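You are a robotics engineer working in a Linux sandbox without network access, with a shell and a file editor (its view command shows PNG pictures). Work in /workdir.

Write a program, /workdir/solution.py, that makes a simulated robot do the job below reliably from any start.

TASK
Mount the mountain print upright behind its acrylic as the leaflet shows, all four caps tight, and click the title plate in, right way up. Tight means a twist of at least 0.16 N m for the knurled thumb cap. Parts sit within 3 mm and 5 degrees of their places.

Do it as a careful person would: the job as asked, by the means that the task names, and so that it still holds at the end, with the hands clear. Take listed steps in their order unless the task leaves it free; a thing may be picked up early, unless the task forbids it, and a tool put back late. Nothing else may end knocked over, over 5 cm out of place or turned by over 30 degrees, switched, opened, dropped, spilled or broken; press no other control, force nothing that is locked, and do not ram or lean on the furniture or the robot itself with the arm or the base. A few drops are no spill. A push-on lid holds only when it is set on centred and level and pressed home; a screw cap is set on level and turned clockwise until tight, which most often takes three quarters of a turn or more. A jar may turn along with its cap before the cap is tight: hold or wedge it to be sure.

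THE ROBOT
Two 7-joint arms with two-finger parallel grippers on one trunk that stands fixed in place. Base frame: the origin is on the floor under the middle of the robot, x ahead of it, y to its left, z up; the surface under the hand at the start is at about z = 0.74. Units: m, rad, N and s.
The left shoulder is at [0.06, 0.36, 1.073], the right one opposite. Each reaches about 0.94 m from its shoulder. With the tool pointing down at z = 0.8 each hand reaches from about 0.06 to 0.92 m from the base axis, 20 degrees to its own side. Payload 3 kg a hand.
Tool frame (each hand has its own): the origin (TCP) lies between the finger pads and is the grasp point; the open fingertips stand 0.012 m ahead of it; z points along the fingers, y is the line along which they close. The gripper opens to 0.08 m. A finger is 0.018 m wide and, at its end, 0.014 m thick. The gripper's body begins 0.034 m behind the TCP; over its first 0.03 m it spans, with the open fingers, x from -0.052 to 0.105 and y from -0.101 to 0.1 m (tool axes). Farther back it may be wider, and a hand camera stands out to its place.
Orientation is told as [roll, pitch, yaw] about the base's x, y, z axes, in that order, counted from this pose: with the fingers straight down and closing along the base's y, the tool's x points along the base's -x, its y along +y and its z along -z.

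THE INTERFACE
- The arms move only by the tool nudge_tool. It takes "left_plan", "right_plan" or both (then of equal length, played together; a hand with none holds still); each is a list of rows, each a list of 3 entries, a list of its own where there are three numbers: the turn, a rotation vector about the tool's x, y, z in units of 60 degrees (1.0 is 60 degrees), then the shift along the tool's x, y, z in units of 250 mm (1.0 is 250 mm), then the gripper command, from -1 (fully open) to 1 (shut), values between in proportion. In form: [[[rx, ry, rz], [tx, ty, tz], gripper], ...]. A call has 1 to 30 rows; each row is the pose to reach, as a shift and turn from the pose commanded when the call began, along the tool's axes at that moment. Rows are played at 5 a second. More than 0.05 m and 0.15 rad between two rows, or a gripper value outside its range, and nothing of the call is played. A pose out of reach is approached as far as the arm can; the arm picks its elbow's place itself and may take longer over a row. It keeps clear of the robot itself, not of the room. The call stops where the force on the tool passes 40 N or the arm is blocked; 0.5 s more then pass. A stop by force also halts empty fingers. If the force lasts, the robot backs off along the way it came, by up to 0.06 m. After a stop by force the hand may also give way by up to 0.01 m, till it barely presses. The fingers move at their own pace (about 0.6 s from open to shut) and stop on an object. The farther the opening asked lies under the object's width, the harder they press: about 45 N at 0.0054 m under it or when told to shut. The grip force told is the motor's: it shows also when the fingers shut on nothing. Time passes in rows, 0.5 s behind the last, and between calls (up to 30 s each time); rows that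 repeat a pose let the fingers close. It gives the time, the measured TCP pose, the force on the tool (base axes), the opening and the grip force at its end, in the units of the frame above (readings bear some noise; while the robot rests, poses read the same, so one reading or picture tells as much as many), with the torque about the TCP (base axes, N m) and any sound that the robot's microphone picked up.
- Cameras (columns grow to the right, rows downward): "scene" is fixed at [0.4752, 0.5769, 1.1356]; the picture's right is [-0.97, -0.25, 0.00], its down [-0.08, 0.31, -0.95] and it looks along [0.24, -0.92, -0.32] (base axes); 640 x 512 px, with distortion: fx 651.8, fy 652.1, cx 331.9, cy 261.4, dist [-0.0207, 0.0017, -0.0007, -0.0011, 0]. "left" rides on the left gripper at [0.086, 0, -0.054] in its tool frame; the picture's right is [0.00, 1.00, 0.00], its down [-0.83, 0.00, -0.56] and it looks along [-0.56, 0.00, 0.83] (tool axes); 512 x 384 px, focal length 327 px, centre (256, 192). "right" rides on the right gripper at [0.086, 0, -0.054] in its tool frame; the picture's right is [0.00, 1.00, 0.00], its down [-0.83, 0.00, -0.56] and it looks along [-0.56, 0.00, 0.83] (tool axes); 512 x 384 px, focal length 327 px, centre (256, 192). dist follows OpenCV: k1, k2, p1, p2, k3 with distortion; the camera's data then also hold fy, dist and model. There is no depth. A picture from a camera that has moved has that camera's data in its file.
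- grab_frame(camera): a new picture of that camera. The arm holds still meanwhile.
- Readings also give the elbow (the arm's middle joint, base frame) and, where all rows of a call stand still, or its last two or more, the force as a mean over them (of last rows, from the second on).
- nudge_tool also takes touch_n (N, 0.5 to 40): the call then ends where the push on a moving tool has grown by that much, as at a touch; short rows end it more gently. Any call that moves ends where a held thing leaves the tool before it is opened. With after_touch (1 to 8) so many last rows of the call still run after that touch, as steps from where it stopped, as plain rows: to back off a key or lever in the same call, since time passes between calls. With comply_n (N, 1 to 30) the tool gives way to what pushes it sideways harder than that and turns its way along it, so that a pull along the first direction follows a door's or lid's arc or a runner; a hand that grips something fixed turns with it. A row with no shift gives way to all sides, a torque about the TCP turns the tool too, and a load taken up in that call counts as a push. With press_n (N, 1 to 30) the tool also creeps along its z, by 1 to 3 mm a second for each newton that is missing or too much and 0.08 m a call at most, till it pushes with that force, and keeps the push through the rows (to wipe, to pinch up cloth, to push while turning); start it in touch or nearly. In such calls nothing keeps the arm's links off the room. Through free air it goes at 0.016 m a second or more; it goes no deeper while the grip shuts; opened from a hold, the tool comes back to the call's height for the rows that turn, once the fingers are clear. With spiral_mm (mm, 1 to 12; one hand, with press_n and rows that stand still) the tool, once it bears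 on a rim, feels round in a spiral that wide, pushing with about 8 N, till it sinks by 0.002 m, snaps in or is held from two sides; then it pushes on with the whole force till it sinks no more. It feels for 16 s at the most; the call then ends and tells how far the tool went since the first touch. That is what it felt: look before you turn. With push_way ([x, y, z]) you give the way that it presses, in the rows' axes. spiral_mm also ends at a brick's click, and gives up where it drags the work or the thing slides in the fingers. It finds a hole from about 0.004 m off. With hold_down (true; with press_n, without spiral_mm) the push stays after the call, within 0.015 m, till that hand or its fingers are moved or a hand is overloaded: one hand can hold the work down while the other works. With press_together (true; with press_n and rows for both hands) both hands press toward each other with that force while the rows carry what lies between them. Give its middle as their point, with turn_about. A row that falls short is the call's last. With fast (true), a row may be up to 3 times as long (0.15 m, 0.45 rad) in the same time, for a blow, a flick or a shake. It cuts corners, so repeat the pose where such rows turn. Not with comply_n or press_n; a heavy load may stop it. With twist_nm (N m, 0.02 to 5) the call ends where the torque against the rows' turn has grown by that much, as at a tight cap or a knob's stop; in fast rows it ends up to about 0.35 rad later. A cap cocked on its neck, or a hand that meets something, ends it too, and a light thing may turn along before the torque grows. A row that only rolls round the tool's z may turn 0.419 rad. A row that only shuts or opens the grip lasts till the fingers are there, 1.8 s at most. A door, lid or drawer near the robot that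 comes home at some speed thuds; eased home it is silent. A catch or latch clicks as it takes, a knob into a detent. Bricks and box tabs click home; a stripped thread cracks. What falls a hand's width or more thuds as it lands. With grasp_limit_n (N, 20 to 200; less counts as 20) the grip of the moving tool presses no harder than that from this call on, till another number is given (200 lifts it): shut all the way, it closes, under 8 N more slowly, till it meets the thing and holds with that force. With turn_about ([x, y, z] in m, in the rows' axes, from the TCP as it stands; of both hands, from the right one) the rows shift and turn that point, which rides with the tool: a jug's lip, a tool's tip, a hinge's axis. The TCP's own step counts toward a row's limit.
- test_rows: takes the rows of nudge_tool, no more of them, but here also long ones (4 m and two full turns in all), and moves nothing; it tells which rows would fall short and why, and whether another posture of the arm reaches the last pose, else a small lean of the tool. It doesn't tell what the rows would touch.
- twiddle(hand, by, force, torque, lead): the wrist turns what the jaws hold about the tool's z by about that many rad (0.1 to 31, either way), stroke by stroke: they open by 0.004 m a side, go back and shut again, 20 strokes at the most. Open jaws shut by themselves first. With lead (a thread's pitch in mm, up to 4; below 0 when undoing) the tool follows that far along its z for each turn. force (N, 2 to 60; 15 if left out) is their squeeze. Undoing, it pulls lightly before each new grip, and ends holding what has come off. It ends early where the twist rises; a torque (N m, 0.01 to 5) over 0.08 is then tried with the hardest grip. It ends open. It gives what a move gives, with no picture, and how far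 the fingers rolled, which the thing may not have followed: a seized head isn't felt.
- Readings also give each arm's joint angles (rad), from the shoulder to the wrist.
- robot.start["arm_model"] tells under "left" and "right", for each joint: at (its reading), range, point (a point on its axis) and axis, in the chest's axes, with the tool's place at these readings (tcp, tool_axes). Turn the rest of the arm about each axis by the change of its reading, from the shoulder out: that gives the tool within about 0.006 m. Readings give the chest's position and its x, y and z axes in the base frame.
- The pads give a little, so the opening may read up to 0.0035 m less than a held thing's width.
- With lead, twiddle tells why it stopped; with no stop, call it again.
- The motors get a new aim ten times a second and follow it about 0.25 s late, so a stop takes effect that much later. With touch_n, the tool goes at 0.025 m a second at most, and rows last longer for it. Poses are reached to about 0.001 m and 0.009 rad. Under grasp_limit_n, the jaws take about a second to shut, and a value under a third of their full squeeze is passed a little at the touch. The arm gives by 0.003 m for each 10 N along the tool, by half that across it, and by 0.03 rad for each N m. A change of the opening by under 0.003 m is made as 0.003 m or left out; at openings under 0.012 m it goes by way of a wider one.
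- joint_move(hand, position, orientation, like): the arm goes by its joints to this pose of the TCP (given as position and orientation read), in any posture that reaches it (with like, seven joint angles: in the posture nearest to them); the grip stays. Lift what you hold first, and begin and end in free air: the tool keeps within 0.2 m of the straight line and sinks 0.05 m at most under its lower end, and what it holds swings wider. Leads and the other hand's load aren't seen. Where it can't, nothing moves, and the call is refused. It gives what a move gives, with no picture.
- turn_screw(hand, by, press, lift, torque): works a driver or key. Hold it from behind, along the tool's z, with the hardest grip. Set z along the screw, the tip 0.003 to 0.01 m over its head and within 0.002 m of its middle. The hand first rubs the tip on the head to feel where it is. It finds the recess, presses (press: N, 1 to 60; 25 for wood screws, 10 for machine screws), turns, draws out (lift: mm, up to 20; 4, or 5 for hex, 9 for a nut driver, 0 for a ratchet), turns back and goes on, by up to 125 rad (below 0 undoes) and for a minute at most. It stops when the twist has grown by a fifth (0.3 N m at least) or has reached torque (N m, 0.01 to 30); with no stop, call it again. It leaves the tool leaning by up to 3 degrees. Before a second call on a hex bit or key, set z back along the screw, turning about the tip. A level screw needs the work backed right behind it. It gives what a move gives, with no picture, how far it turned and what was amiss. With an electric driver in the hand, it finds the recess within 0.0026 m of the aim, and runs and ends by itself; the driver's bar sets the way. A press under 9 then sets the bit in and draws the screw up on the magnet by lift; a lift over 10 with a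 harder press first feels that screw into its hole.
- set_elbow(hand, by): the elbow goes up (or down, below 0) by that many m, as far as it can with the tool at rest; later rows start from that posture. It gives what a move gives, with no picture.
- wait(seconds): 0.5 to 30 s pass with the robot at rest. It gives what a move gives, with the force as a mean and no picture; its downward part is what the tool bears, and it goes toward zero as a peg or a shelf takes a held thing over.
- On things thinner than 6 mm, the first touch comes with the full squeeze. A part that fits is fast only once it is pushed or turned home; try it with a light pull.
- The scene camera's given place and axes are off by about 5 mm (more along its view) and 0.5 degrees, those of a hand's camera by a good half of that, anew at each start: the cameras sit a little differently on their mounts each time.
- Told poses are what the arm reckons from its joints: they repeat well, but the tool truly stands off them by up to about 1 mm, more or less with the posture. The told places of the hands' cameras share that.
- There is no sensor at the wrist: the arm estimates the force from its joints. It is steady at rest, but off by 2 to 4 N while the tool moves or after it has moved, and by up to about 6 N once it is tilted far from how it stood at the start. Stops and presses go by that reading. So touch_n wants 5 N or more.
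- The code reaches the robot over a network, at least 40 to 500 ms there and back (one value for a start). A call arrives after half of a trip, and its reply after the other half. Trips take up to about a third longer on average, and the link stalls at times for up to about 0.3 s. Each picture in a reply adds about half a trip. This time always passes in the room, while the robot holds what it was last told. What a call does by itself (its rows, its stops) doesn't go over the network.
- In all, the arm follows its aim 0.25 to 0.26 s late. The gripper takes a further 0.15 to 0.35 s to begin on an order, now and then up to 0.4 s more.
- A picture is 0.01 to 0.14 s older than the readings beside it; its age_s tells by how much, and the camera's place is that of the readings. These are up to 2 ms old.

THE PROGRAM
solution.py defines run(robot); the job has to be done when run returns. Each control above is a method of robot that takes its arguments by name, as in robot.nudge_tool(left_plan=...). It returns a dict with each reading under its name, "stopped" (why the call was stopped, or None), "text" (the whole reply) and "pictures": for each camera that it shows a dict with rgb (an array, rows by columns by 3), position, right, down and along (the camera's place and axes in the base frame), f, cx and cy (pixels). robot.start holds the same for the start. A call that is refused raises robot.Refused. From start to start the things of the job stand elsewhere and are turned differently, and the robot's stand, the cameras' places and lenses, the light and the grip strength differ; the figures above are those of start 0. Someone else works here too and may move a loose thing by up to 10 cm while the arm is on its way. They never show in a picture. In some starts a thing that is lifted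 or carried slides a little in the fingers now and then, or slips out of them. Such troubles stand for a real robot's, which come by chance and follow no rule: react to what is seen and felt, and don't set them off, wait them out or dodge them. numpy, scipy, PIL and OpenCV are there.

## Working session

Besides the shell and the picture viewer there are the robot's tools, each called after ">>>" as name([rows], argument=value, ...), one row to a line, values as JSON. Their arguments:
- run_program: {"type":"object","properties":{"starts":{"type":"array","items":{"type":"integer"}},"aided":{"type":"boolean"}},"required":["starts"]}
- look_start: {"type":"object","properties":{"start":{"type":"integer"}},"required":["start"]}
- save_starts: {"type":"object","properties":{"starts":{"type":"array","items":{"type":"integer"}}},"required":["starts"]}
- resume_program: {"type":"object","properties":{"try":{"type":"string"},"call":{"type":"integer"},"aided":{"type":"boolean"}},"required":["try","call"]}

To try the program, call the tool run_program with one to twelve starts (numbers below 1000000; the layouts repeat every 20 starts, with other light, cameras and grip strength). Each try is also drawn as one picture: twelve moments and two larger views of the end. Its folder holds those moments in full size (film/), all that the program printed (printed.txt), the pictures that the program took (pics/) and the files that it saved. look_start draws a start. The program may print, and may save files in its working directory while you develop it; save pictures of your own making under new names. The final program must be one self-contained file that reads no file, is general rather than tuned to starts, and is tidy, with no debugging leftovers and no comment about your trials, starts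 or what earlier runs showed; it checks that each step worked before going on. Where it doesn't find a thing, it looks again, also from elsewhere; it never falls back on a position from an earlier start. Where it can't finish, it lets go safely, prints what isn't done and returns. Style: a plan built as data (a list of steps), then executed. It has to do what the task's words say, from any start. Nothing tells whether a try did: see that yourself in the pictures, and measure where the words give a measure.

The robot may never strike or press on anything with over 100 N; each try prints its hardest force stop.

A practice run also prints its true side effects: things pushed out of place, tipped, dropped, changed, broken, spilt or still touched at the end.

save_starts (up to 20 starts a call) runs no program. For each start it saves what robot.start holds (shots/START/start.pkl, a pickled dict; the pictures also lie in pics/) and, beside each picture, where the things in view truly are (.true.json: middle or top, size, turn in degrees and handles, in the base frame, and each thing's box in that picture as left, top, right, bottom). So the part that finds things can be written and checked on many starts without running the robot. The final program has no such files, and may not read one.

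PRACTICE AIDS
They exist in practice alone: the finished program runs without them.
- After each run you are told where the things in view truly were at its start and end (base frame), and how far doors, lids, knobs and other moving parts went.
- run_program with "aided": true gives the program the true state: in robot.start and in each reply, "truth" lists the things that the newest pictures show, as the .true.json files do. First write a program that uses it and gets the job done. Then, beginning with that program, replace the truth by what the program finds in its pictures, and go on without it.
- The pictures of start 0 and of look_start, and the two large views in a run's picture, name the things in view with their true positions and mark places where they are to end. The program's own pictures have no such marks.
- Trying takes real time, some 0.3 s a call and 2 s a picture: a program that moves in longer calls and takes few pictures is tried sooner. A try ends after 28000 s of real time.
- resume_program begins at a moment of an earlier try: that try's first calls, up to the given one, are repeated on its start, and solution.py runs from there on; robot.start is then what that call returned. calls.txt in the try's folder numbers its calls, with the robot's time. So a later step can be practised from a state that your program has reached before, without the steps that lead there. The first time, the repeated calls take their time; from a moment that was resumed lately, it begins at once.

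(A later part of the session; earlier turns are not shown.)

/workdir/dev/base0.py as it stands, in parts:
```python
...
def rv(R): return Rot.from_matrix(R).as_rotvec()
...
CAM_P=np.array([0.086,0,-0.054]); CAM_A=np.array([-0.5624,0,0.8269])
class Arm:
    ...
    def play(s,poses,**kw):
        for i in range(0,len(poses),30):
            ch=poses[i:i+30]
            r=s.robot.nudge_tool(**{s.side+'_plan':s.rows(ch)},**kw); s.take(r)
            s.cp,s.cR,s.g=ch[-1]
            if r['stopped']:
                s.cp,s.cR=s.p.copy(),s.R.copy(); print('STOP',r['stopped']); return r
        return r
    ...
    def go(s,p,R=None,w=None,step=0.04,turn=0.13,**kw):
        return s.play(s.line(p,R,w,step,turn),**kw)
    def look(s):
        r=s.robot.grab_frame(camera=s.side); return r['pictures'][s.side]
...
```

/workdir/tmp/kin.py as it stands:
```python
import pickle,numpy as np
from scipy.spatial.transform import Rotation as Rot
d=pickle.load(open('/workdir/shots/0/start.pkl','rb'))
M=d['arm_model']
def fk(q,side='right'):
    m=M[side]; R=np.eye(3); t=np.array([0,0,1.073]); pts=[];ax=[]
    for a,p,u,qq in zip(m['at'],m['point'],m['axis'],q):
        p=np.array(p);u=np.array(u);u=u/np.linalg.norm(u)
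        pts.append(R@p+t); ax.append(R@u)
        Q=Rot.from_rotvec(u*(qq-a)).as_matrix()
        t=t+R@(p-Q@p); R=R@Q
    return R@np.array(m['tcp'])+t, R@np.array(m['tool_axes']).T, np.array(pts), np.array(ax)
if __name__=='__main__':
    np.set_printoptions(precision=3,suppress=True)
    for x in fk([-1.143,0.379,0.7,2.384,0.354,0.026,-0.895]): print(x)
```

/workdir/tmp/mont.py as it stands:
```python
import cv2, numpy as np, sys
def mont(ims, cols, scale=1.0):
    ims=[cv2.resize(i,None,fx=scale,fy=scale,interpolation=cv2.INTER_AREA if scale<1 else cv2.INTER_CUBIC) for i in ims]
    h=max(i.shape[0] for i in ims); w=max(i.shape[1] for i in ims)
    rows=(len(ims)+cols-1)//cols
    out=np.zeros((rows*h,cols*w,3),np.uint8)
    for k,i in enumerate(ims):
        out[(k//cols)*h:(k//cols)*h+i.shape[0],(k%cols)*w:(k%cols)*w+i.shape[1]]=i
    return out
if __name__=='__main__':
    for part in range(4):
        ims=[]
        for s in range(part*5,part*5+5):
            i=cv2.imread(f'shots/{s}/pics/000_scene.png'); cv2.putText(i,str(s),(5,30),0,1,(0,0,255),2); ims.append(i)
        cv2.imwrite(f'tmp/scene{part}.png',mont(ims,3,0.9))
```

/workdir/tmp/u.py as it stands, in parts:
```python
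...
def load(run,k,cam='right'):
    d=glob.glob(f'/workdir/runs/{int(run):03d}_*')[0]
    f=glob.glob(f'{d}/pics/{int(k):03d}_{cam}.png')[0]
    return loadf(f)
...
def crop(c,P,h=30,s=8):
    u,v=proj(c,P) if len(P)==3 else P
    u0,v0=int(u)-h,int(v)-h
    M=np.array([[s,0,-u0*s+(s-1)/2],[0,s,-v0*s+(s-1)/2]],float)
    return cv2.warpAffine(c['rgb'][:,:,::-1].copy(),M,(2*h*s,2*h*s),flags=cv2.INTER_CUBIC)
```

View /workdir/tmp/a.png

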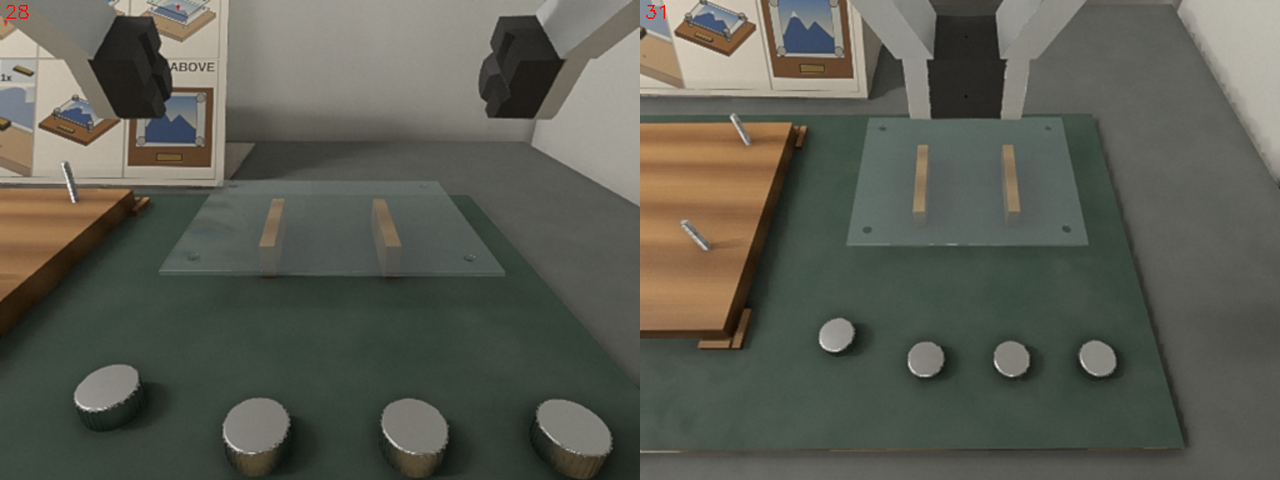

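```bash
cd /workdir && cat > tmp/ik.py <<'E'
from kin import *
import math
rad=math.radians
DOWN=np.diag([-1.,1,-1])
def rot(axis,a):
    v={'x':(1,0,0),'y':(0,1,0),'z':(0,0,1)}[axis] if isinstance(axis,str) else axis
    return Rot.from_rotvec(np.array(v,float)*a).as_matrix()
LIM=np.array(M['right']['range'])
def ik(p,R,q0,side='right',it=60):
    q=np.array(q0,float)
    for _ in range(it):
        P,Q,pts,ax=fk(q,side)
        e=np.r_[p-P,0.3*Rot.from_matrix(R@Q.T).as_rotvec()]
        if np.linalg.norm(e)<2e-4: return q
        J=np.r_[np.cross(ax,P-pts).T,0.3*ax.T]
        dq=J.T@np.linalg.solve(J@J.T+1e-4*np.eye(6),e)
        m=np.abs(dq).max()
        if m>0.4: dq*=0.4/m
        q=np.clip(q+dq,LIM[:,0],LIM[:,1])
    return None
def sols(p,R,side='right',n=40,seed=0):
    g=np.random.default_rng(seed); out=[]
    for _ in range(n):
        q0=g.uniform([-1.8,0,-2.5,0.8,-2.5,-0.3,-3.3],[1.8,1.5,2.5,2.6,2.5,1.8,1.8])
        q=ik(p,R,q0,side)
        if q is not None: out.append(q)
    return out
def margin(q): return min((q-LIM[:,0]).min(),(LIM[:,1]-q).min())
if __name__=='__main__':
    np.set_printoptions(precision=2,suppress=True,linewidth=200)
    for name,p in [('acr far',(0.74,-0.617,0.84)),('acr near',(0.64,-0.717,0.84)),('panel near',(0.63,-0.33,0.86)),('panel far',(0.73,-0.33,0.86)),('print near',(0.64,-0.137,0.84)),('print far',(0.74,-0.037,0.84))]:
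        for cam in (90,-90):
            R=rot('y',-rad(65))@rot('z',rad(cam))@DOWN
            S=[q for q in sols(np.array(p),R) if fk(q)[2][3][2]>0.95 and q[1]>0]
            S.sort(key=lambda q:-margin(q))
            print(name,'cam dir',R[:,0].round(1),len(S))
            for q in S[:3]: print('    ',q,'m %.2f'%margin(q),'elbow',fk(q)[2][3],'wrist',fk(q)[2][4])
E
time python3 tmp/ik.py
```

```text
acr far cam dir [-0. -1. -0.] 27
     [-1.09  0.99  0.81  1.64  2.52  0.23  1.35] m 0.34 elbow [ 0.25 -0.59  1.2 ] wrist [ 0.59 -0.64  1.01]
     [-1.44  1.56  1.18  1.57 -2.74  0.13 -0.34] m 0.13 elbow [ 0.18 -0.66  1.05] wrist [ 0.54 -0.7   0.9 ]
     [-1.24  1.3   0.97  1.92 -0.17 -0.52 -2.6 ] m 0.05 elbow [ 0.23 -0.64  1.11] wrist [ 0.53 -0.54  0.89]
acr far cam dir [-0.  1. -0.] 20
     [-0.71  0.77  0.36  1.73  2.42  0.44 -1.33] m 0.44 elbow [ 0.29 -0.52  1.25] wrist [ 0.59 -0.6   1.01]
     [-0.67  0.76  0.32  1.73  2.43  0.45 -1.3 ] m 0.44 elbow [ 0.29 -0.51  1.25] wrist [ 0.59 -0.59  1.  ]
     [-0.34  0.72 -0.06  1.77  2.44  0.59 -1.09] m 0.42 elbow [ 0.31 -0.45  1.25] wrist [ 0.59 -0.58  1.  ]
acr near cam dir [-0. -1. -0.] 25
     [-1.52  1.08  1.04  1.8   2.1   0.14  1.49] m 0.59 elbow [ 0.15 -0.65  1.19] wrist [ 0.49 -0.72  1.01]
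     [-1.67  1.39  1.11  2.09 -0.13 -0.35 -2.9 ] m 0.22 elbow [ 0.1  -0.68  1.09] wrist [ 0.44 -0.63  0.91]
     [-1.7   1.45  1.21  2.09  0.19 -0.35 -3.25] m 0.22 elbow [ 0.1  -0.68  1.08] wrist [ 0.46 -0.63  0.94]
acr near cam dir [-0.  1. -0.] 26
     [-0.92  0.67  0.31  1.92  2.14  0.6  -1.17] m 0.72 elbow [ 0.24 -0.55  1.27] wrist [ 0.49 -0.68  1.  ]
     [-0.74  0.64  0.11  1.93  2.18  0.69 -1.11] m 0.68 elbow [ 0.25 -0.52  1.28] wrist [ 0.49 -0.68  1.  ]
     [-0.56  0.64 -0.08  1.95  2.21  0.76 -1.05] m 0.65 elbow [ 0.27 -0.5   1.28] wrist [ 0.48 -0.67  1.  ]
panel near cam dir [-0. -1. -0.] 0
panel near cam dir [-0.  1. -0.] 0
panel far cam dir [-0. -1. -0.] 0
panel far cam dir [-0.  1. -0.] 0
print near cam dir [-0. -1. -0.] 12
     [ 0.16  0.52  0.27  2.19 -2.54  0.79  1.17] m 0.32 elbow [ 0.28 -0.3   1.31] wrist [ 0.49 -0.17  1.  ]
     [-0.29  0.65  0.71  2.22 -2.59  0.93  0.96] m 0.27 elbow [ 0.31 -0.38  1.29] wrist [ 0.48 -0.19  0.99]
     [-0.48  0.77  0.89  2.24 -2.63  1.01  0.82] m 0.23 elbow [ 0.32 -0.42  1.26] wrist [ 0.48 -0.2   0.99]
print near cam dir [-0.  1. -0.] 14
     [ 0.66  0.52 -0.23  2.15 -2.53  0.67 -1.76] m 0.33 elbow [ 0.25 -0.23  1.31] wrist [ 0.49 -0.15  1.01]
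     [ 0.43  0.5   0.    2.17 -2.53  0.73 -1.86] m 0.33 elbow [ 0.26 -0.27  1.31] wrist [ 0.49 -0.16  1.  ]
     [ 1.12  0.66 -0.68  2.11 -2.55  0.52 -1.48] m 0.31 elbow [ 0.21 -0.16  1.28] wrist [ 0.49 -0.13  1.01]
print far cam dir [-0. -1. -0.] 23
     [ 0.72  0.82 -0.28  1.63 -2.21  0.46  1.12] m 0.66 elbow [ 0.29 -0.19  1.23] wrist [ 0.59 -0.08  1.  ]
     [ 1.15  1.07 -0.86  1.53 -2.17  0.15  1.52] m 0.55 elbow [ 0.24 -0.11  1.18] wrist [ 0.59 -0.04  1.01]
     [ 0.22  0.81  0.32  1.69 -2.33  0.7   0.86] m 0.53 elbow [ 0.33 -0.27  1.23] wrist [ 0.58 -0.09  0.99]
print far cam dir [-0.  1. -0.] 24
     [ 0.98  0.93 -0.62  1.58 -2.16  0.29 -1.83] m 0.70 elbow [ 0.26 -0.14  1.21] wrist [ 0.59 -0.06  1.  ]
     [ 0.65  0.81 -0.2   1.64 -2.22  0.49 -2.06] m 0.64 elbow [ 0.3  -0.2   1.23] wrist [ 0.59 -0.08  1.  ]
     [ 1.18  1.11 -0.91  1.51 -2.18  0.11 -1.55] m 0.61 elbow [ 0.24 -0.1   1.17] wrist [ 0.59 -0.04  1.01]
real	0m4.374s
user	0m4.488s
sys	0m0.044s
```

```bash
cd /workdir && cat > tmp/ik2.py <<'E'
from ik import *
np.set_printoptions(precision=2,suppress=True,linewidth=200)
# analytic-ish scan over q7
def allsol(p,R,n=24):
    out=[]
    g=np.random.default_rng(1)
    for _ in range(n):
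        q0=g.uniform([-2,0.2,-2,1.2,-2.7,-0.5,-3.3],[2,1.6,2,2.6,2.7,1.2,1.8])
        q=ik(p,R,q0,it=40)
        if q is not None and fk(q)[2][3][2]>0.88: out.append(q)
    return out
for o in [(0.655,-0.327),(0.655,-0.427),(0.705,-0.327),(0.755,-0.327)]:
  for psi in (0,-20,20,-35,35):
    line=f'{o} psi {psi:3d}: '
    for th in (22,26,30,35,40,45):
        p=np.array([o[0]+0.1-0.125*np.cos(rad(th)),o[1],0.8+0.125*np.sin(rad(th))])
        R=rot('y',rad(th))@rot('z',rad(psi))@rot('y',-rad(90))@rot('z',rad(-90))@DOWN
        S=allsol(p,R)
        a=[q for q in S if q[5]<0.02 and abs(q[4])<1.6]; b=[q for q in S if not(q[5]<0.02 and abs(q[4])<1.6)]
        f=lambda s:'%.2f'%max(margin(q) for q in s) if s else ' -  '
        line+=f' {th}:{f(a)}/{f(b)}'
    print(line,flush=True)
E
time python3 tmp/ik2.py
```

```text
(0.655, -0.327) psi   0:  22: -  / -   26: -  / -   30: -  /0.04 35: -  /0.22 40: -  /0.41 45:0.06/0.61
(0.655, -0.327) psi -20:  22: -  /0.42 26: -  /0.45 30: -  /0.49 35:0.03/0.60 40:0.13/0.74 45:0.27/0.87
(0.655, -0.327) psi  20:  22: -  /0.23 26: -  /0.26 30: -  /0.31 35: -  /0.43 40:0.04/0.58 45:0.18/0.77
(0.655, -0.327) psi -35:  22:0.24/0.77 26:0.29/0.79 30:0.37/0.81 35:0.55/0.83 40:0.36/0.86 45:0.02/0.81
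(0.655, -0.327) psi  35:  22:0.14/0.75 26:0.17/0.76 30:0.20/0.80 35:0.26/0.86 40:0.34/0.85 45:0.60/0.87
(0.655, -0.427) psi   0:  22: -  / -   26: -  / -   30: -  /0.08 35: -  /0.24 40: -  /0.41 45:0.09/0.54
(0.655, -0.427) psi -20:  22: -  /0.14 26: -  /0.17 30: -  /0.22 35: -  /0.35 40: -  /0.50 45:0.14/0.69
(0.655, -0.427) psi  20:  22:0.00/0.53 26:0.01/0.54 30:0.04/0.59 35:0.13/0.69 40:0.23/0.85 45:0.34/0.89
(0.655, -0.427) psi -35:  22: -  /0.60 26: -  /0.64 30:0.04/0.68 35:0.14/0.78 40:0.23/0.86 45:0.37/0.84
(0.655, -0.427) psi  35:  22:0.19/0.81 26:0.29/0.82 30:0.40/0.84 35:0.52/0.85 40:0.59/0.87 45: -  /0.90
(0.705, -0.327) psi   0:  22: -  / -   26: -  / -   30: -  /0.09 35: -  /0.27 40: -  /0.47 45:0.15/0.70
(0.705, -0.327) psi -20:  22: -  /0.44 26: -  /0.47 30:0.00/0.53 35:0.08/0.65 40:0.20/0.82 45:0.36/0.82
(0.705, -0.327) psi  20:  22: -  /0.25 26: -  /0.29 30: -  /0.35 35:0.01/0.47 40:0.13/0.65 45:0.27/0.87
(0.705, -0.327) psi -35:  22:0.17/0.87 26:0.37/0.94 30:0.24/0.97 35:0.33/1.00 40:0.00/0.93 45: -  /0.72
(0.705, -0.327) psi  35:  22:0.21/0.76 26:0.23/0.81 30:0.27/0.89 35:0.33/0.92 40:0.57/1.01 45:0.57/1.03
(0.755, -0.327) psi   0:  22: -  / -   26: -  / -   30: -  /0.14 35: -  /0.33 40:0.09/0.56 45:0.25/0.70
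(0.755, -0.327) psi -20:  22: -  /0.47 26:0.01/0.52 30:0.08/0.59 35:0.16/0.74 40:0.28/0.93 45:0.59/0.68
(0.755, -0.327) psi  20:  22: -  /0.28 26: -  /0.34 30:0.00/0.42 35:0.10/0.57 40:0.23/0.79 45:0.36/0.96
(0.755, -0.327) psi -35:  22:0.33/0.94 26:0.41/1.00 30:0.18/1.00 35:0.00/1.00 40: -  /0.80 45: -  /0.61
(0.755, -0.327) psi  35:  22:0.20/0.83 26:0.30/0.90 30:0.35/0.97 35:0.55/1.02 40:0.54/1.09 45:0.59/1.13
real	0m13.875s
user	0m14.042s
sys	0m0.024s
```

```bash
cd /workdir && cat > dev/e2.py <<'E'
np.set_printoptions(precision=4,suppress=True,linewidth=200)
def lookat(cam,target,roll=0):
    """tool pose that puts the hand camera at cam, looking at target; fingers at picture bottom = world up (roll 0)"""
    a=np.array(target,float)-cam; a/=np.linalg.norm(a)
    r=np.cross([0,0,1.],a); r/=np.linalg.norm(r); d=np.cross(a,r)
    C=np.c_[r,d,a]@rot('z',rad(roll))
    Ct=np.array([[0,1,0],[-0.8269,0,-0.5624],[-0.5624,0,0.8269]]).T
    R=Rot.from_matrix(C@Ct.T).as_matrix()
    return np.array(cam)-R@CAM_P,R
def sheetR(th,psi):
    return rot('y',rad(th))@rot('z',rad(psi))@rot('y',-rad(90))@rot('z',rad(90 if psi<0 else -90))@DOWN
def padpose(E,th,psi,w,d):
    R=sheetR(th,psi); n=rot('y',rad(th))@[0,0,1]
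    return np.array(E)+n*w/2+R[:,2]*(d-0.012),R,1-2*w/0.08
def run(robot):
    L=Arm(robot,'left'); A=Arm(robot,'right')
    o=np.array([0.705,-0.327,0])
    p,R=lookat(np.array([0.68,0.24,0.92]),[0.70,-0.037,0.81])
    L.go(p+[0,0,0.1],R,turn=0.1); L.go(p,R); print('L',L.p,p,L.q)
    psi=-25
    E0=o+[-0.025,0.29,0.774]
    p,R,g=padpose(E0+[-0.02,0,0.08],50,psi,0.08,0.014)
    A.go(p+[0,0,0.05],R,turn=0.08); A.go(p,R); print(A.p-p,rv(A.R@R.T),A.q)
    L.look()
    p,R,g=padpose(E0+[-0.02,0,0.0],50,psi,0.08,0.014)
    A.go(p,R,step=0.01,touch_n=10); print(A.p-p,rv(A.R@R.T),A.q,A.f)
    L.look(); A.look()
    p,R,g=padpose(E0+[-0.002,0,0.0],50,psi,0.08,0.014)
    A.go(p,R,step=0.005); print(A.p-p,rv(A.R@R.T),A.q,A.f)
    L.look()
    piv=o+[0.09,0.29,0.774]
    E=lambda a: piv+0.115*np.array([-math.cos(rad(a)),0,math.sin(rad(a))])
    A.play([padpose(E(a),50-a*0.3,psi,0.08,0.014) for a in np.linspace(0,12,8)]); print(A.p-A.cp,rv(A.R@A.cR.T),A.q,A.f)
    L.look()
    A.play([padpose(E(12+12*s),46.4-8*s,psi,0.08-0.06*s,0.014) for s in np.linspace(0,1,14)]); print(A.p-A.cp,rv(A.R@A.cR.T),A.q,A.f,A.width)
    L.look()
    A.play([padpose(E(24+6*s),38.4-4*s,psi,0.02-0.017*s,0.014)[:2]+(0.5+0.5*s,) for s in np.linspace(0,1,8)]); print(A.p-A.cp,rv(A.R@A.cR.T),A.q,A.f,A.width)
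    L.look()
    A.go(A.cp+[0,0,0.05],step=0.005); print(A.p-A.cp,rv(A.R@A.cR.T),A.q,A.f,A.width,A.r['right_grasp_force'])
    L.look(); A.look()
    A.go(A.cp+[0,0,0.0],sheetR(26,psi),turn=0.03); print(A.p-A.cp,rv(A.R@A.cR.T),A.q,A.f,A.width)
    L.look()
    A.go(o+[-0.01,0,0.9],step=0.015); print(A.p-A.cp,rv(A.R@A.cR.T),A.q,A.f,A.width)
    L.look()
E
cat dev/base0.py dev/e2.py > solution.py
cat > tmp/t.py <<'E'
import sys; sys.path.insert(0,'/workdir')
import solution as S, numpy as np
print(S.sheetR(50,-25)); print(S.sheetR(50,25)); print(S.lookat(np.array([0.68,0.24,0.92]),[0.70,-0.037,0.81]))
E
python3 tmp/t.py
```

```text
[[-0.2717 -0.766   0.5826]
 [-0.9063  0.     -0.4226]
 [ 0.3237 -0.6428 -0.6943]]
[[-0.2717  0.766   0.5826]
 [ 0.9063  0.      0.4226]
 [ 0.3237  0.6428 -0.6943]]
(array([0.6873, 0.1388, 0.9236]), array([[-0.0596,  0.9974,  0.0404],
       [ 0.8252,  0.072 , -0.5602],
       [-0.5617, -0.    , -0.8274]]))
```

```bash
cd /workdir && sed -i 's/np.array(\[0.68,0.24,0.92\]),\[0.70,-0.037,0.81\]/np.array([0.74,0.27,0.87]),[0.71,-0.037,0.81]/' dev/e2.py && cat dev/base0.py dev/e2.py > solution.py
```

```text
(no output)
```

>>> run_program(starts=[2])

```text
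start 2: the program ran to its end; ended at 35 s after 23 calls; force stops 0; side effects: none; picture: runs/003_start2/film.png
truly, at the start (base frame, m): spacer barrel middle [0.561, 0.038, 0.759], turned 176.0 degrees; spacer barrel middle [0.729, -0.166, 0.759], turned 126.0 degrees; spacer barrel middle [0.529, -0.143, 0.75], turned -172.0 degrees; spacer barrel middle [0.666, 0.087, 0.759], turned -52.0 degrees; mountain print middle [0.755, -0.037, 0.775], turned -90.0 degrees; acrylic cover middle [0.755, -0.617, 0.775], turned -90.0 degrees; knurled thumb cap middle [0.613, -0.522, 0.755], turned 129.0 degrees; knurled thumb cap middle [0.595, -0.587, 0.755], turned -90.0 degrees; knurled thumb cap middle [0.595, -0.647, 0.755], turned -90.0 degrees; knurled thumb cap middle [0.595, -0.707, 0.755], turned -90.0 degrees; title plate middle [0.57, -0.327, 0.759], turned -90.0 degrees; standoff job board middle [0.705, -0.327, 0.757], turned -90.0 degrees; studded oak panel middle [0.725, -0.327, 0.775], turned -90.0 degrees
truly, at the end (base frame, m): spacer barrel middle [0.561, 0.038, 0.759], turned 176.0 degrees; spacer barrel middle [0.729, -0.166, 0.759], turned 126.0 degrees; spacer barrel middle [0.529, -0.143, 0.75], turned -172.0 degrees; spacer barrel middle [0.666, 0.087, 0.759], turned -52.0 degrees; mountain print middle [0.771, -0.037, 0.775], turned -90.0 degrees; acrylic cover middle [0.755, -0.617, 0.775], turned -90.0 degrees; knurled thumb cap middle [0.613, -0.522, 0.755], turned 129.0 degrees; knurled thumb cap middle [0.595, -0.587, 0.755], turned -90.0 degrees; knurled thumb cap middle [0.595, -0.647, 0.755], turned -90.0 degrees; knurled thumb cap middle [0.595, -0.707, 0.755], turned -90.0 degrees; title plate middle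 [0.57, -0.327, 0.759], turned -90.0 degrees; studded oak panel middle [0.725, -0.327, 0.775], turned -90.0 degrees; standoff job board middle [0.705, -0.327, 0.757], turned -90.0 degrees; leaflet middle [1.006, -0.298, 0.873], turned -92.0 degrees
L [0.7306 0.1717 0.892 ] [0.7304 0.1714 0.8922] [-0.033  0.707  0.182  1.6    0.815  1.012 -2.066]
[-0.0001 -0.0004 -0.0004] [-0.0022  0.0006 -0.0016] [ 0.272  0.723  0.405  1.674 -1.368  1.014  0.075]
[ 0.0003 -0.0007 -0.    ] [-0.0022  0.0006 -0.0006] [ 0.318  0.874  0.344  1.607 -1.447  0.974  0.173] [-1.1  1.   0.7]
[-0.0003 -0.0004 -0.0004] [-0.0017  0.0024 -0.0022] [ 0.318  0.913  0.337  1.541 -1.436  0.97   0.133] [-0.7  1.2  1.9]
[ 0.0008 -0.0007 -0.0001] [-0.0018  0.0007 -0.0007] [ 0.33   0.857  0.323  1.576 -1.471  0.974  0.18 ] [-0.3  1.4  0.6]
[-0.0001 -0.0007  0.0004] [-0.0035  0.0001 -0.0001] [ 0.387  0.812  0.274  1.667 -1.602  0.997  0.389] [-0.8  2.5  1.6] 0.02
[ 0.0003 -0.0006  0.0003] [ 0.0027 -0.0017 -0.0024] [ 0.41   0.803  0.253  1.682 -1.66   1.016  0.476] [-0.6  2.   0.4] 0.0
[ 0.     -0.0005  0.0003] [ 0.0034  0.0002 -0.0018] [ 0.375  0.705  0.295  1.728 -1.618  1.026  0.408] [0.6 2.4 0.7] 0.0 32.0
[-0.0003 -0.0005 -0.0001] [-0.0023 -0.0037 -0.0021] [ 0.431  0.714  0.251  1.749 -1.747  1.093  0.581] [-0.4  2.3  0.5] 0.0
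[-0.0006 -0.0005  0.    ] [-0.0015 -0.0019 -0.0005] [ 0.122  0.407  0.023  2.161 -2.225  0.749  0.871] [0.9 2.8 0.3] 0.0
```

```bash
cd /workdir && ls runs/003_start2/pics/*.png | xargs -n1 basename | tr '\n' ' '; cat > tmp/v.py <<'E'
import cv2,sys,glob,os
from mont import mont
# usage: v.py run cols scale rot cam [ids or a:b index slice]  env CROP=x0,y0,x1,y1
run=glob.glob(f'/workdir/runs/{int(sys.argv[1]):03d}_*')[0]; cols=int(sys.argv[2]); sc=float(sys.argv[3]); ro=int(sys.argv[4]); cam=sys.argv[5]
fs=sorted(glob.glob(f'{run}/pics/*_{cam}.png' if cam!='any' else f'{run}/pics/*.png'),key=lambda f:int(os.path.basename(f).split('_')[0]))
sel=[]
for a in sys.argv[6:]:
    if ':' in a:
        x=[int(v) if v else None for v in a.split(':')]; sel+=fs[slice(*x)]
    else: sel+=[f for f in fs if int(os.path.basename(f).split('_')[0])==int(a)]
ims=[]
for f in sel:
    i=cv2.imread(f)
    if ro and 'scene' not in f: i=cv2.rotate(i,cv2.ROTATE_180)
    if os.environ.get('CROP'):
        x0,y0,x1,y1=map(int,os.environ['CROP'].split(',')); i=i[y0:y1,x0:x1].copy()
    cv2.putText(i,os.path.basename(f)[:-4],(3,12),0,0.4,(0,0,255),1); ims.append(i)
cv2.imwrite('/workdir/tmp/a.png',mont(ims,cols,sc))
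E
CROP=120,60,400,300 python3 tmp/v.py 3 3 2 1 left 1:7
```

```text
000_left.png 000_right.png 000_scene.png 007_left.png 009_left.png 010_right.png 013_left.png 015_left.png 018_left.png 020_left.png 023_left.png 024_right.png 026_left.png 029_left.png 
```

View /workdir/tmp/a.png

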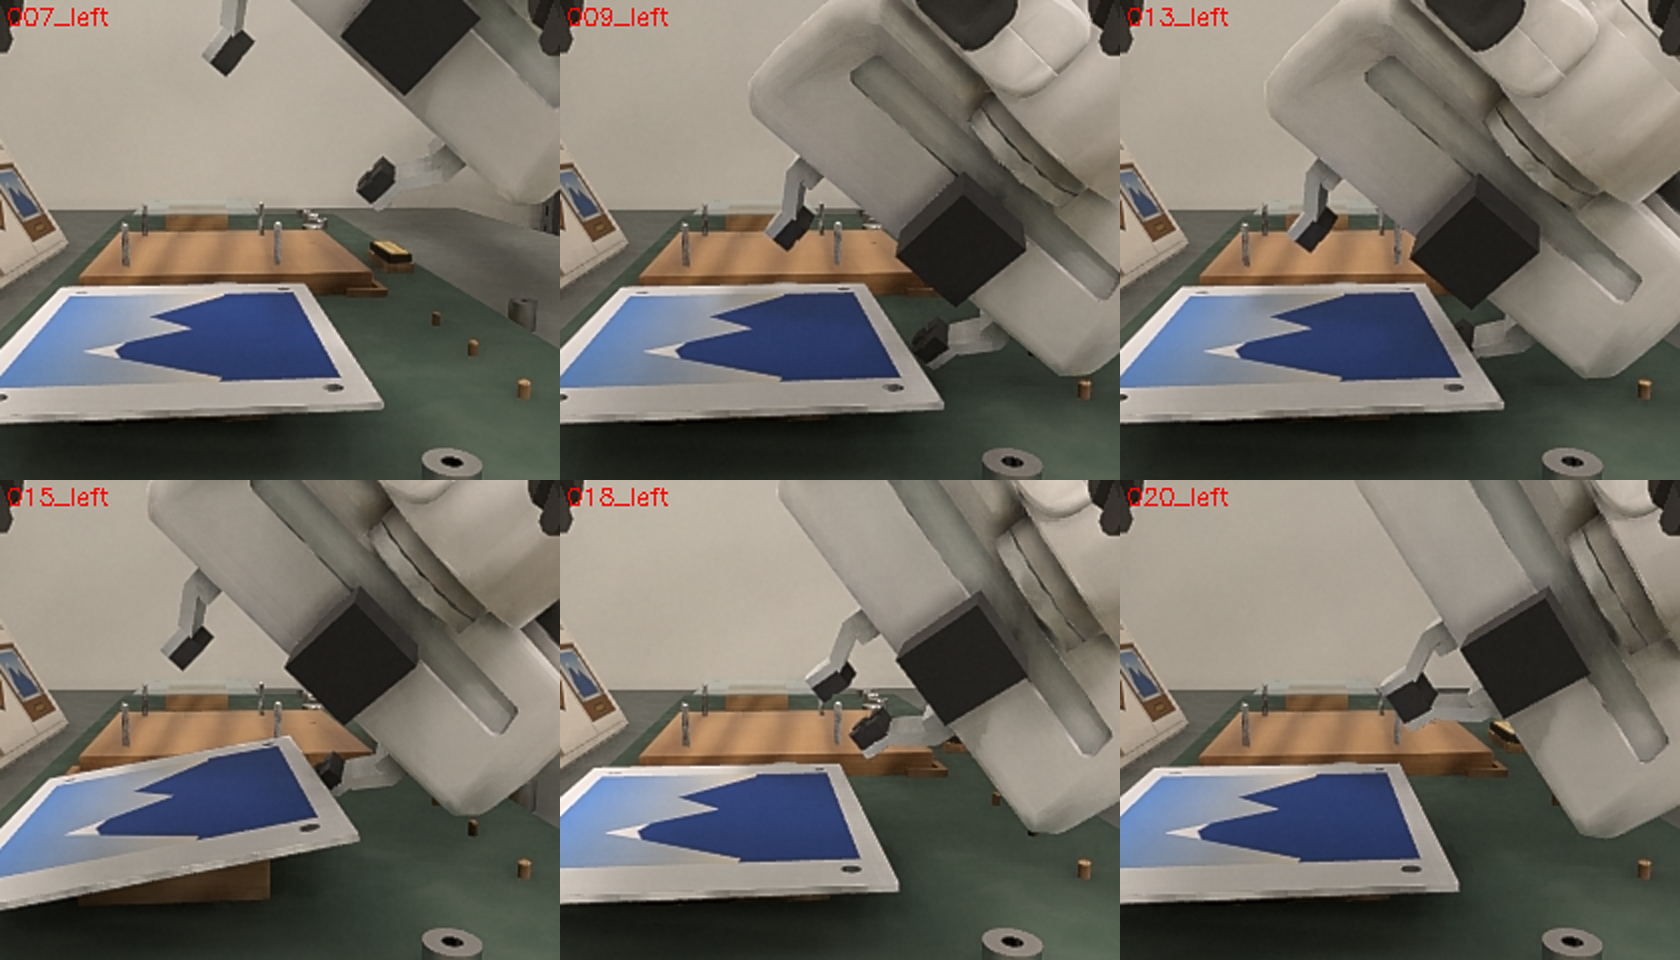

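```bash
cd /workdir && python3 - <<'E'
s=open('dev/e2.py').read()
i=s.index('def run')
open('dev/base1.py','w').write(open('dev/base0.py').read()+s[:i])
E
cat > dev/e3.py <<'E'
def run(robot):
    L=Arm(robot,'left'); A=Arm(robot,'right')
    o=np.array([0.705,-0.327,0])
    p,R=lookat(np.array([0.74,0.27,0.87]),[0.71,-0.037,0.81])
    L.go(p+[0,0,0.1],R,turn=0.1); L.go(p,R)
    psi=-25; d=0.014
    E0=o+[-0.025,0.29,0.774]
    p,R,g=padpose(E0+[-0.02,0,0.08],50,psi,0.08,d)
    A.go(p+[0,0,0.05],R,turn=0.08); A.go(p,R)
    p,R,g=padpose(E0+[-0.02,0,0.0],50,psi,0.08,d)
    A.go(p,R,step=0.01)
    p,R,g=padpose(E0+[-0.002,0,0.0],50,psi,0.08,d)
    A.go(p,R,step=0.005)
    piv=o+[0.09,0.29,0.774]
    E=lambda a: piv+0.115*np.array([-math.cos(rad(a)),0,math.sin(rad(a))])
    th=lambda a: np.interp(a,[0,16,40],[50,33,33])
    a0=0
    for a1 in [8,16,20,24,28,32]:
        A.play([padpose(E(a),th(a),psi,0.08,d) for a in np.linspace(a0,a1,8)]); a0=a1
        L.look()
E
cat dev/base1.py dev/e3.py > solution.py
```

```text
(no output)
```

>>> run_program(starts=[2])

```text
start 2: the program ran to its end; ended at 29 s after 18 calls; force stops 0; side effects: none; picture: runs/004_start2/film.png
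truly, at the start (base frame, m): spacer barrel middle [0.561, 0.038, 0.759], turned 176.0 degrees; spacer barrel middle [0.729, -0.166, 0.759], turned 126.0 degrees; spacer barrel middle [0.529, -0.143, 0.75], turned -172.0 degrees; spacer barrel middle [0.666, 0.087, 0.759], turned -52.0 degrees; mountain print middle [0.755, -0.037, 0.775], turned -90.0 degrees; acrylic cover middle [0.755, -0.617, 0.775], turned -90.0 degrees; knurled thumb cap middle [0.613, -0.522, 0.755], turned 129.0 degrees; knurled thumb cap middle [0.595, -0.587, 0.755], turned -90.0 degrees; knurled thumb cap middle [0.595, -0.647, 0.755], turned -90.0 degrees; knurled thumb cap middle [0.595, -0.707, 0.755], turned -90.0 degrees; title plate middle [0.57, -0.327, 0.759], turned -90.0 degrees; standoff job board middle [0.705, -0.327, 0.757], turned -90.0 degrees; studded oak panel middle [0.725, -0.327, 0.775], turned -90.0 degrees
truly, at the end (base frame, m): spacer barrel middle [0.561, 0.038, 0.759], turned 176.0 degrees; spacer barrel middle [0.529, -0.143, 0.75], turned -172.0 degrees; spacer barrel middle [0.666, 0.087, 0.759], turned -52.0 degrees; mountain print middle [0.777, -0.037, 0.775], turned -88.0 degrees; acrylic cover middle [0.755, -0.617, 0.775], turned -90.0 degrees; knurled thumb cap middle [0.595, -0.587, 0.755], turned -90.0 degrees; knurled thumb cap middle [0.595, -0.647, 0.755], turned -90.0 degrees; knurled thumb cap middle [0.595, -0.707, 0.755], turned -90.0 degrees; title plate middle [0.57, -0.327, 0.759], turned -90.0 degrees; studded oak panel middle [0.725, -0.327, 0.775], turned -90.0 degrees; standoff job board middle [0.705, -0.327, 0.757], turned -90.0 degrees; leaflet middle [1.006, -0.298, 0.873], turned -92.0 degrees
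```

```bash
cd /workdir && CROP=60,100,360,300 python3 tmp/v.py 4 3 2 1 left 1:7
```

```text
(no output)
```

View /workdir/tmp/a.png

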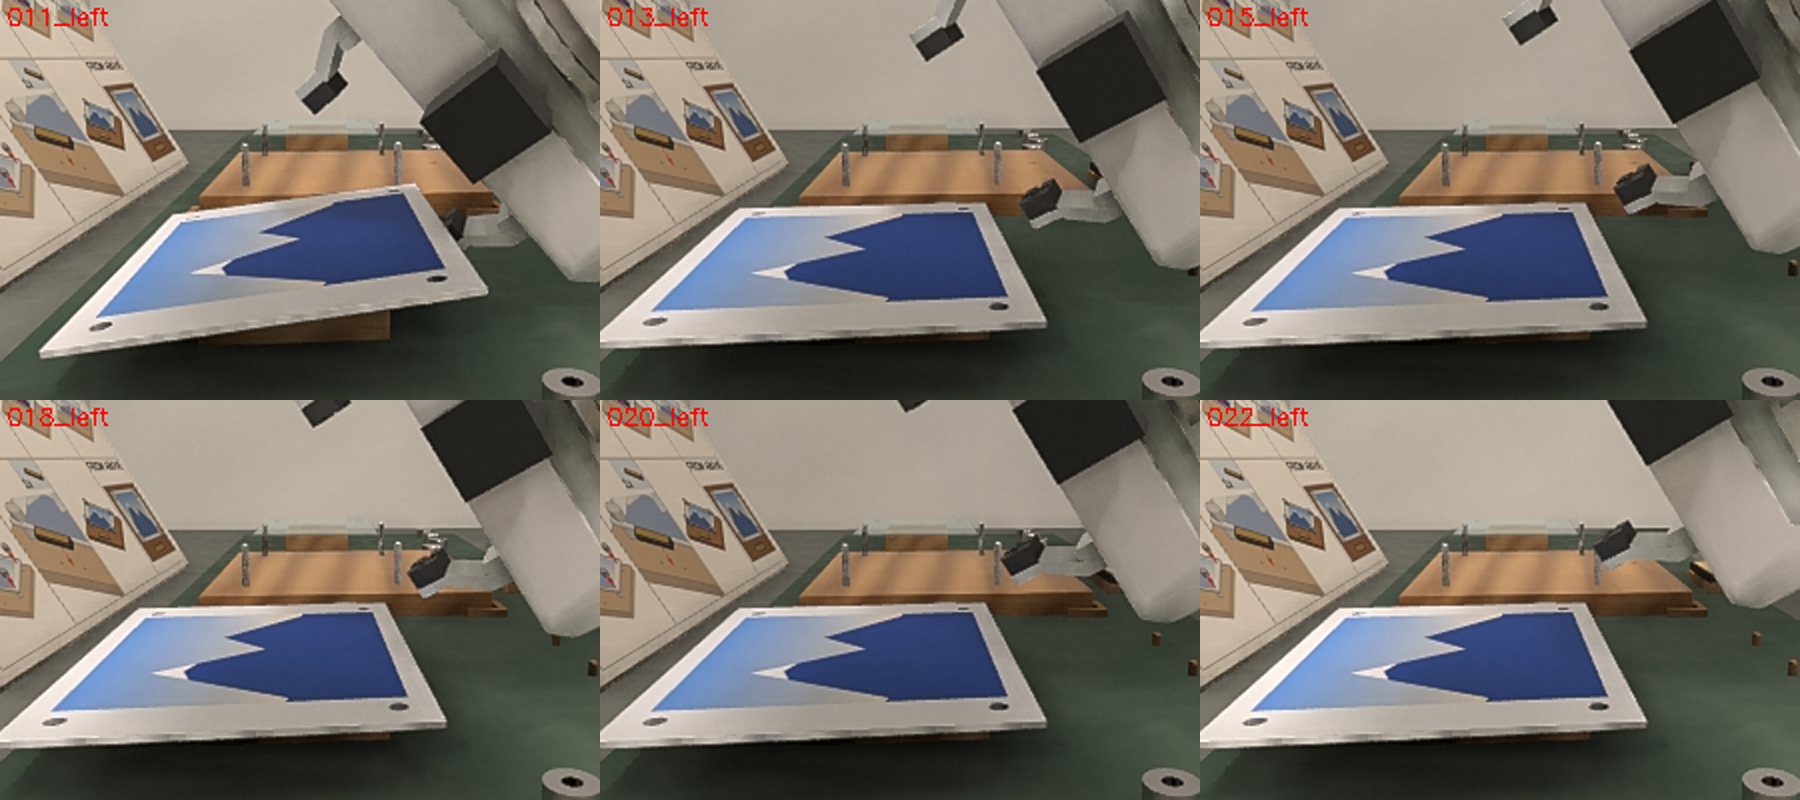

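```bash
cd /workdir && cat > tmp/t.py <<'E'
from u import *
def g(im): return (255*(im/255.)**0.5).astype(np.uint8)
a=g(crop(load(2,4),(405,335),45,6))
c=load(4,18,'left')
b=g(crop(c,(512-(60+220),384-(100+85)),15,18))
c=load(3,7,'left')
d=g(crop(c,(512-(120+188),384-(60+90)),15,18))
cv2.imwrite('tmp/a.png',mont([a,b[::-1,::-1],d[::-1,::-1]],3))
E
python3 tmp/t.py
```

```text
(no output)
```

View /workdir/tmp/a.png

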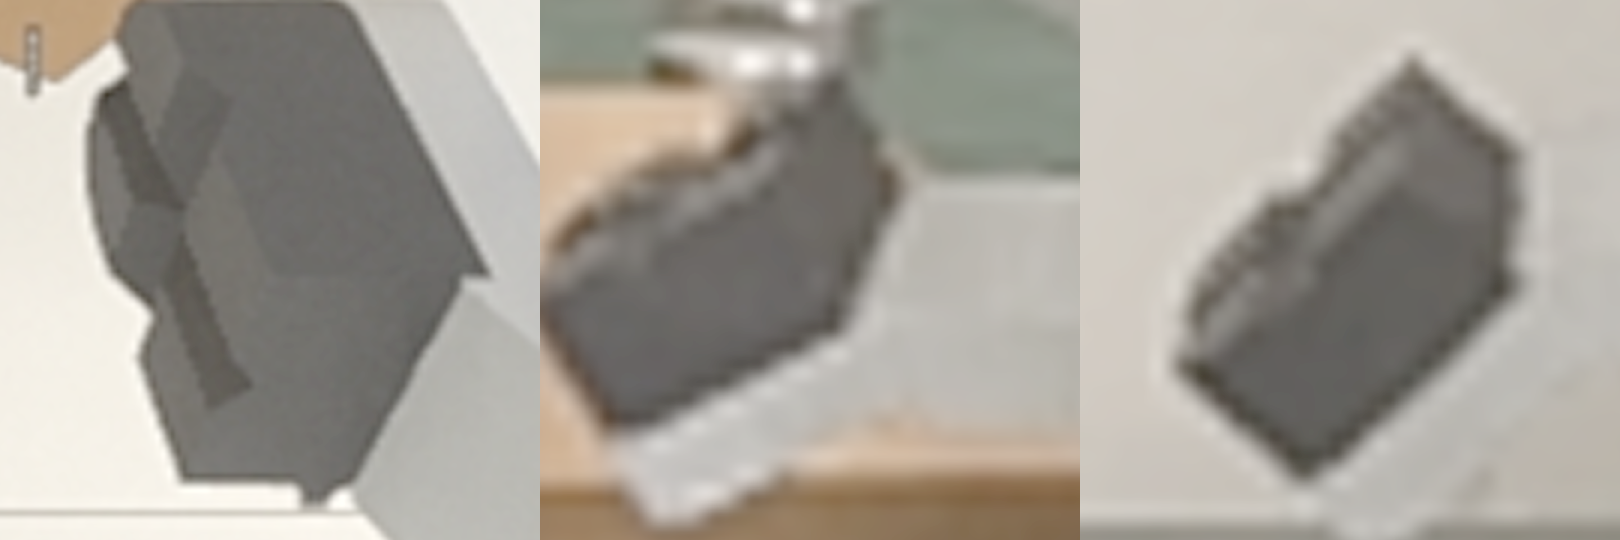

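```bash
cd /workdir && python3 - <<'E'
s=open('dev/e3.py').read()
i=s.index('    a0=0')
s=s[:i]+'''    a0=0
    def rep(tag):
        r=robot.grab_frame(camera='left')
        print(tag,r['time'],[(t['centre'],t['yaw'],t['tilt'],t['foot_top_z']) for t in r['truth']['things'] if t['name'].startswith('mount')] if isinstance(r['truth'],dict) else [(t['centre'],t['yaw'],t['tilt'],t['foot_top_z']) for t in r['truth'] if t['name'].startswith('mount')])
    rep('start')
    for a1 in [2,4,6,8,8,8,10,12,14,16,18,20,22,24]:
        A.play([padpose(E(a),th(a),psi,0.08,d) for a in np.linspace(a0,a1,8)]); a0=a1
        rep(a1)
'''
open('dev/e3.py','w').write(s)
E
cat dev/base1.py dev/e3.py > solution.py
```

```text
(no output)
```

>>> run_program(starts=[2], aided=true)

```text
start 2: the program crashed; ended at 15 s after 7 calls; force stops 0; side effects: none; picture: runs/005_start2/film.png
truly, at the start (base frame, m): spacer barrel middle [0.561, 0.038, 0.759], turned 176.0 degrees; spacer barrel middle [0.729, -0.166, 0.759], turned 126.0 degrees; spacer barrel middle [0.529, -0.143, 0.75], turned -172.0 degrees; spacer barrel middle [0.666, 0.087, 0.759], turned -52.0 degrees; mountain print middle [0.755, -0.037, 0.775], turned -90.0 degrees; acrylic cover middle [0.755, -0.617, 0.775], turned -90.0 degrees; knurled thumb cap middle [0.613, -0.522, 0.755], turned 129.0 degrees; knurled thumb cap middle [0.595, -0.587, 0.755], turned -90.0 degrees; knurled thumb cap middle [0.595, -0.647, 0.755], turned -90.0 degrees; knurled thumb cap middle [0.595, -0.707, 0.755], turned -90.0 degrees; title plate middle [0.57, -0.327, 0.759], turned -90.0 degrees; standoff job board middle [0.705, -0.327, 0.757], turned -90.0 degrees; studded oak panel middle [0.725, -0.327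, 0.775], turned -90.0 degrees
truly, at the end (base frame, m): spacer barrel middle [0.561, 0.038, 0.759], turned 176.0 degrees; spacer barrel middle [0.529, -0.143, 0.75], turned -172.0 degrees; spacer barrel middle [0.666, 0.087, 0.759], turned -52.0 degrees; mountain print middle [0.755, -0.037, 0.775], turned -90.0 degrees; acrylic cover middle [0.755, -0.617, 0.775], turned -90.0 degrees; knurled thumb cap middle [0.595, -0.587, 0.755], turned -90.0 degrees; knurled thumb cap middle [0.595, -0.647, 0.755], turned -90.0 degrees; knurled thumb cap middle [0.595, -0.707, 0.755], turned -90.0 degrees; title plate middle [0.57, -0.327, 0.759], turned -90.0 degrees; studded oak panel middle [0.725, -0.327, 0.775], turned -90.0 degrees; standoff job board middle [0.705, -0.327, 0.757], turned -90.0 degrees; leaflet middle [1.006, -0.298, 0.873], turned -92.0 degrees
Traceback (most recent call last):
  File "solution.py", line 76, in run
    rep('start')
    ~~~^^^^^^^^^
  File "solution.py", line 75, in rep
    print(tag,r['time'],[(t['centre'],t['yaw'],t['tilt'],t['foot_top_z']) for t in r['truth']['things'] if t['name'].startswith('mount')] if isinstance(r['truth'],dict) else [(t['centre'],t['yaw'],t['tilt'],t['foot_top_z']) for t in r['truth'] if t['name'].startswith('mount')])
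              ~^^^^^^^^
KeyError: 'time'
```

```bash
cd /workdir && cat >> dev/base1.py <<'E'
def truth(robot,name,cam='left'):
    r=robot.grab_frame(camera=cam); t=r['truth']
    t=t['things'] if isinstance(t,dict) and 'things' in t else t
    return [(x['centre'],x['yaw'],x['tilt']) for x in t if x['name'].startswith(name)]
E
python3 - <<'E'
s=open('dev/e3.py').read()
i=s.index("        r=robot.grab"); j=s.index("    rep('start')")
s=s[:i]+"        print(tag,A.r['time'],truth(robot,'mount'))\n"+s[j:]
open('dev/e3.py','w').write(s)
E
cat dev/base1.py dev/e3.py > solution.py
```

```text
(no output)
```

>>> run_program(starts=[2], aided=true)

```text
start 2: the program ran to its end; ended at 48 s after 35 calls; force stops 0; side effects: none; picture: runs/006_start2/film.png
truly, at the start (base frame, m): spacer barrel middle [0.561, 0.038, 0.759], turned 176.0 degrees; spacer barrel middle [0.729, -0.166, 0.759], turned 126.0 degrees; spacer barrel middle [0.529, -0.143, 0.75], turned -172.0 degrees; spacer barrel middle [0.666, 0.087, 0.759], turned -52.0 degrees; mountain print middle [0.755, -0.037, 0.775], turned -90.0 degrees; acrylic cover middle [0.755, -0.617, 0.775], turned -90.0 degrees; knurled thumb cap middle [0.613, -0.522, 0.755], turned 129.0 degrees; knurled thumb cap middle [0.595, -0.587, 0.755], turned -90.0 degrees; knurled thumb cap middle [0.595, -0.647, 0.755], turned -90.0 degrees; knurled thumb cap middle [0.595, -0.707, 0.755], turned -90.0 degrees; title plate middle [0.57, -0.327, 0.759], turned -90.0 degrees; standoff job board middle [0.705, -0.327, 0.757], turned -90.0 degrees; studded oak panel middle [0.725, -0.327, 0.775], turned -90.0 degrees
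truly, at the end (base frame, m): spacer barrel middle [0.561, 0.038, 0.759], turned 176.0 degrees; spacer barrel middle [0.529, -0.143, 0.75], turned -172.0 degrees; spacer barrel middle [0.666, 0.087, 0.759], turned -52.0 degrees; mountain print middle [0.77, -0.037, 0.775], turned -90.0 degrees; acrylic cover middle [0.755, -0.617, 0.775], turned -90.0 degrees; knurled thumb cap middle [0.595, -0.587, 0.755], turned -90.0 degrees; knurled thumb cap middle [0.595, -0.647, 0.755], turned -90.0 degrees; knurled thumb cap middle [0.595, -0.707, 0.755], turned -90.0 degrees; title plate middle [0.57, -0.327, 0.759], turned -90.0 degrees; studded oak panel middle [0.725, -0.327, 0.775], turned -90.0 degrees; standoff job board middle [0.705, -0.327, 0.757], turned -90.0 degrees; leaflet middle [1.006, -0.298, 0.873], turned -92.0 degrees
start 15.1 [([0.755, -0.037, 0.775], -90.0, 0)]
2 17.6 [([0.758, -0.037, 0.776], -90.0, 1)]
4 19.9 [([0.761, -0.037, 0.776], -90.0, 1)]
6 22.3 [([0.764, -0.037, 0.777], -89.0, 3)]
8 24.6 [([0.767, -0.037, 0.777], -90.0, 4)]
8 27.0 [([0.767, -0.037, 0.777], -90.0, 4)]
8 29.3 [([0.767, -0.037, 0.777], -90.0, 4)]
10 31.6 [([0.77, -0.037, 0.775], -90.0, 0)]
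12 34.0 [([0.77, -0.037, 0.775], -90.0, 0)]
14 36.3 [([0.77, -0.037, 0.775], -90.0, 0)]
16 38.7 [([0.77, -0.037, 0.775], -90.0, 0)]
18 41.0 [([0.77, -0.037, 0.775], -90.0, 0)]
20 43.4 [([0.77, -0.037, 0.775], -90.0, 0)]
22 45.7 [([0.77, -0.037, 0.775], -90.0, 0)]
24 48.0 [([0.77, -0.037, 0.775], -90.0, 0)]
```

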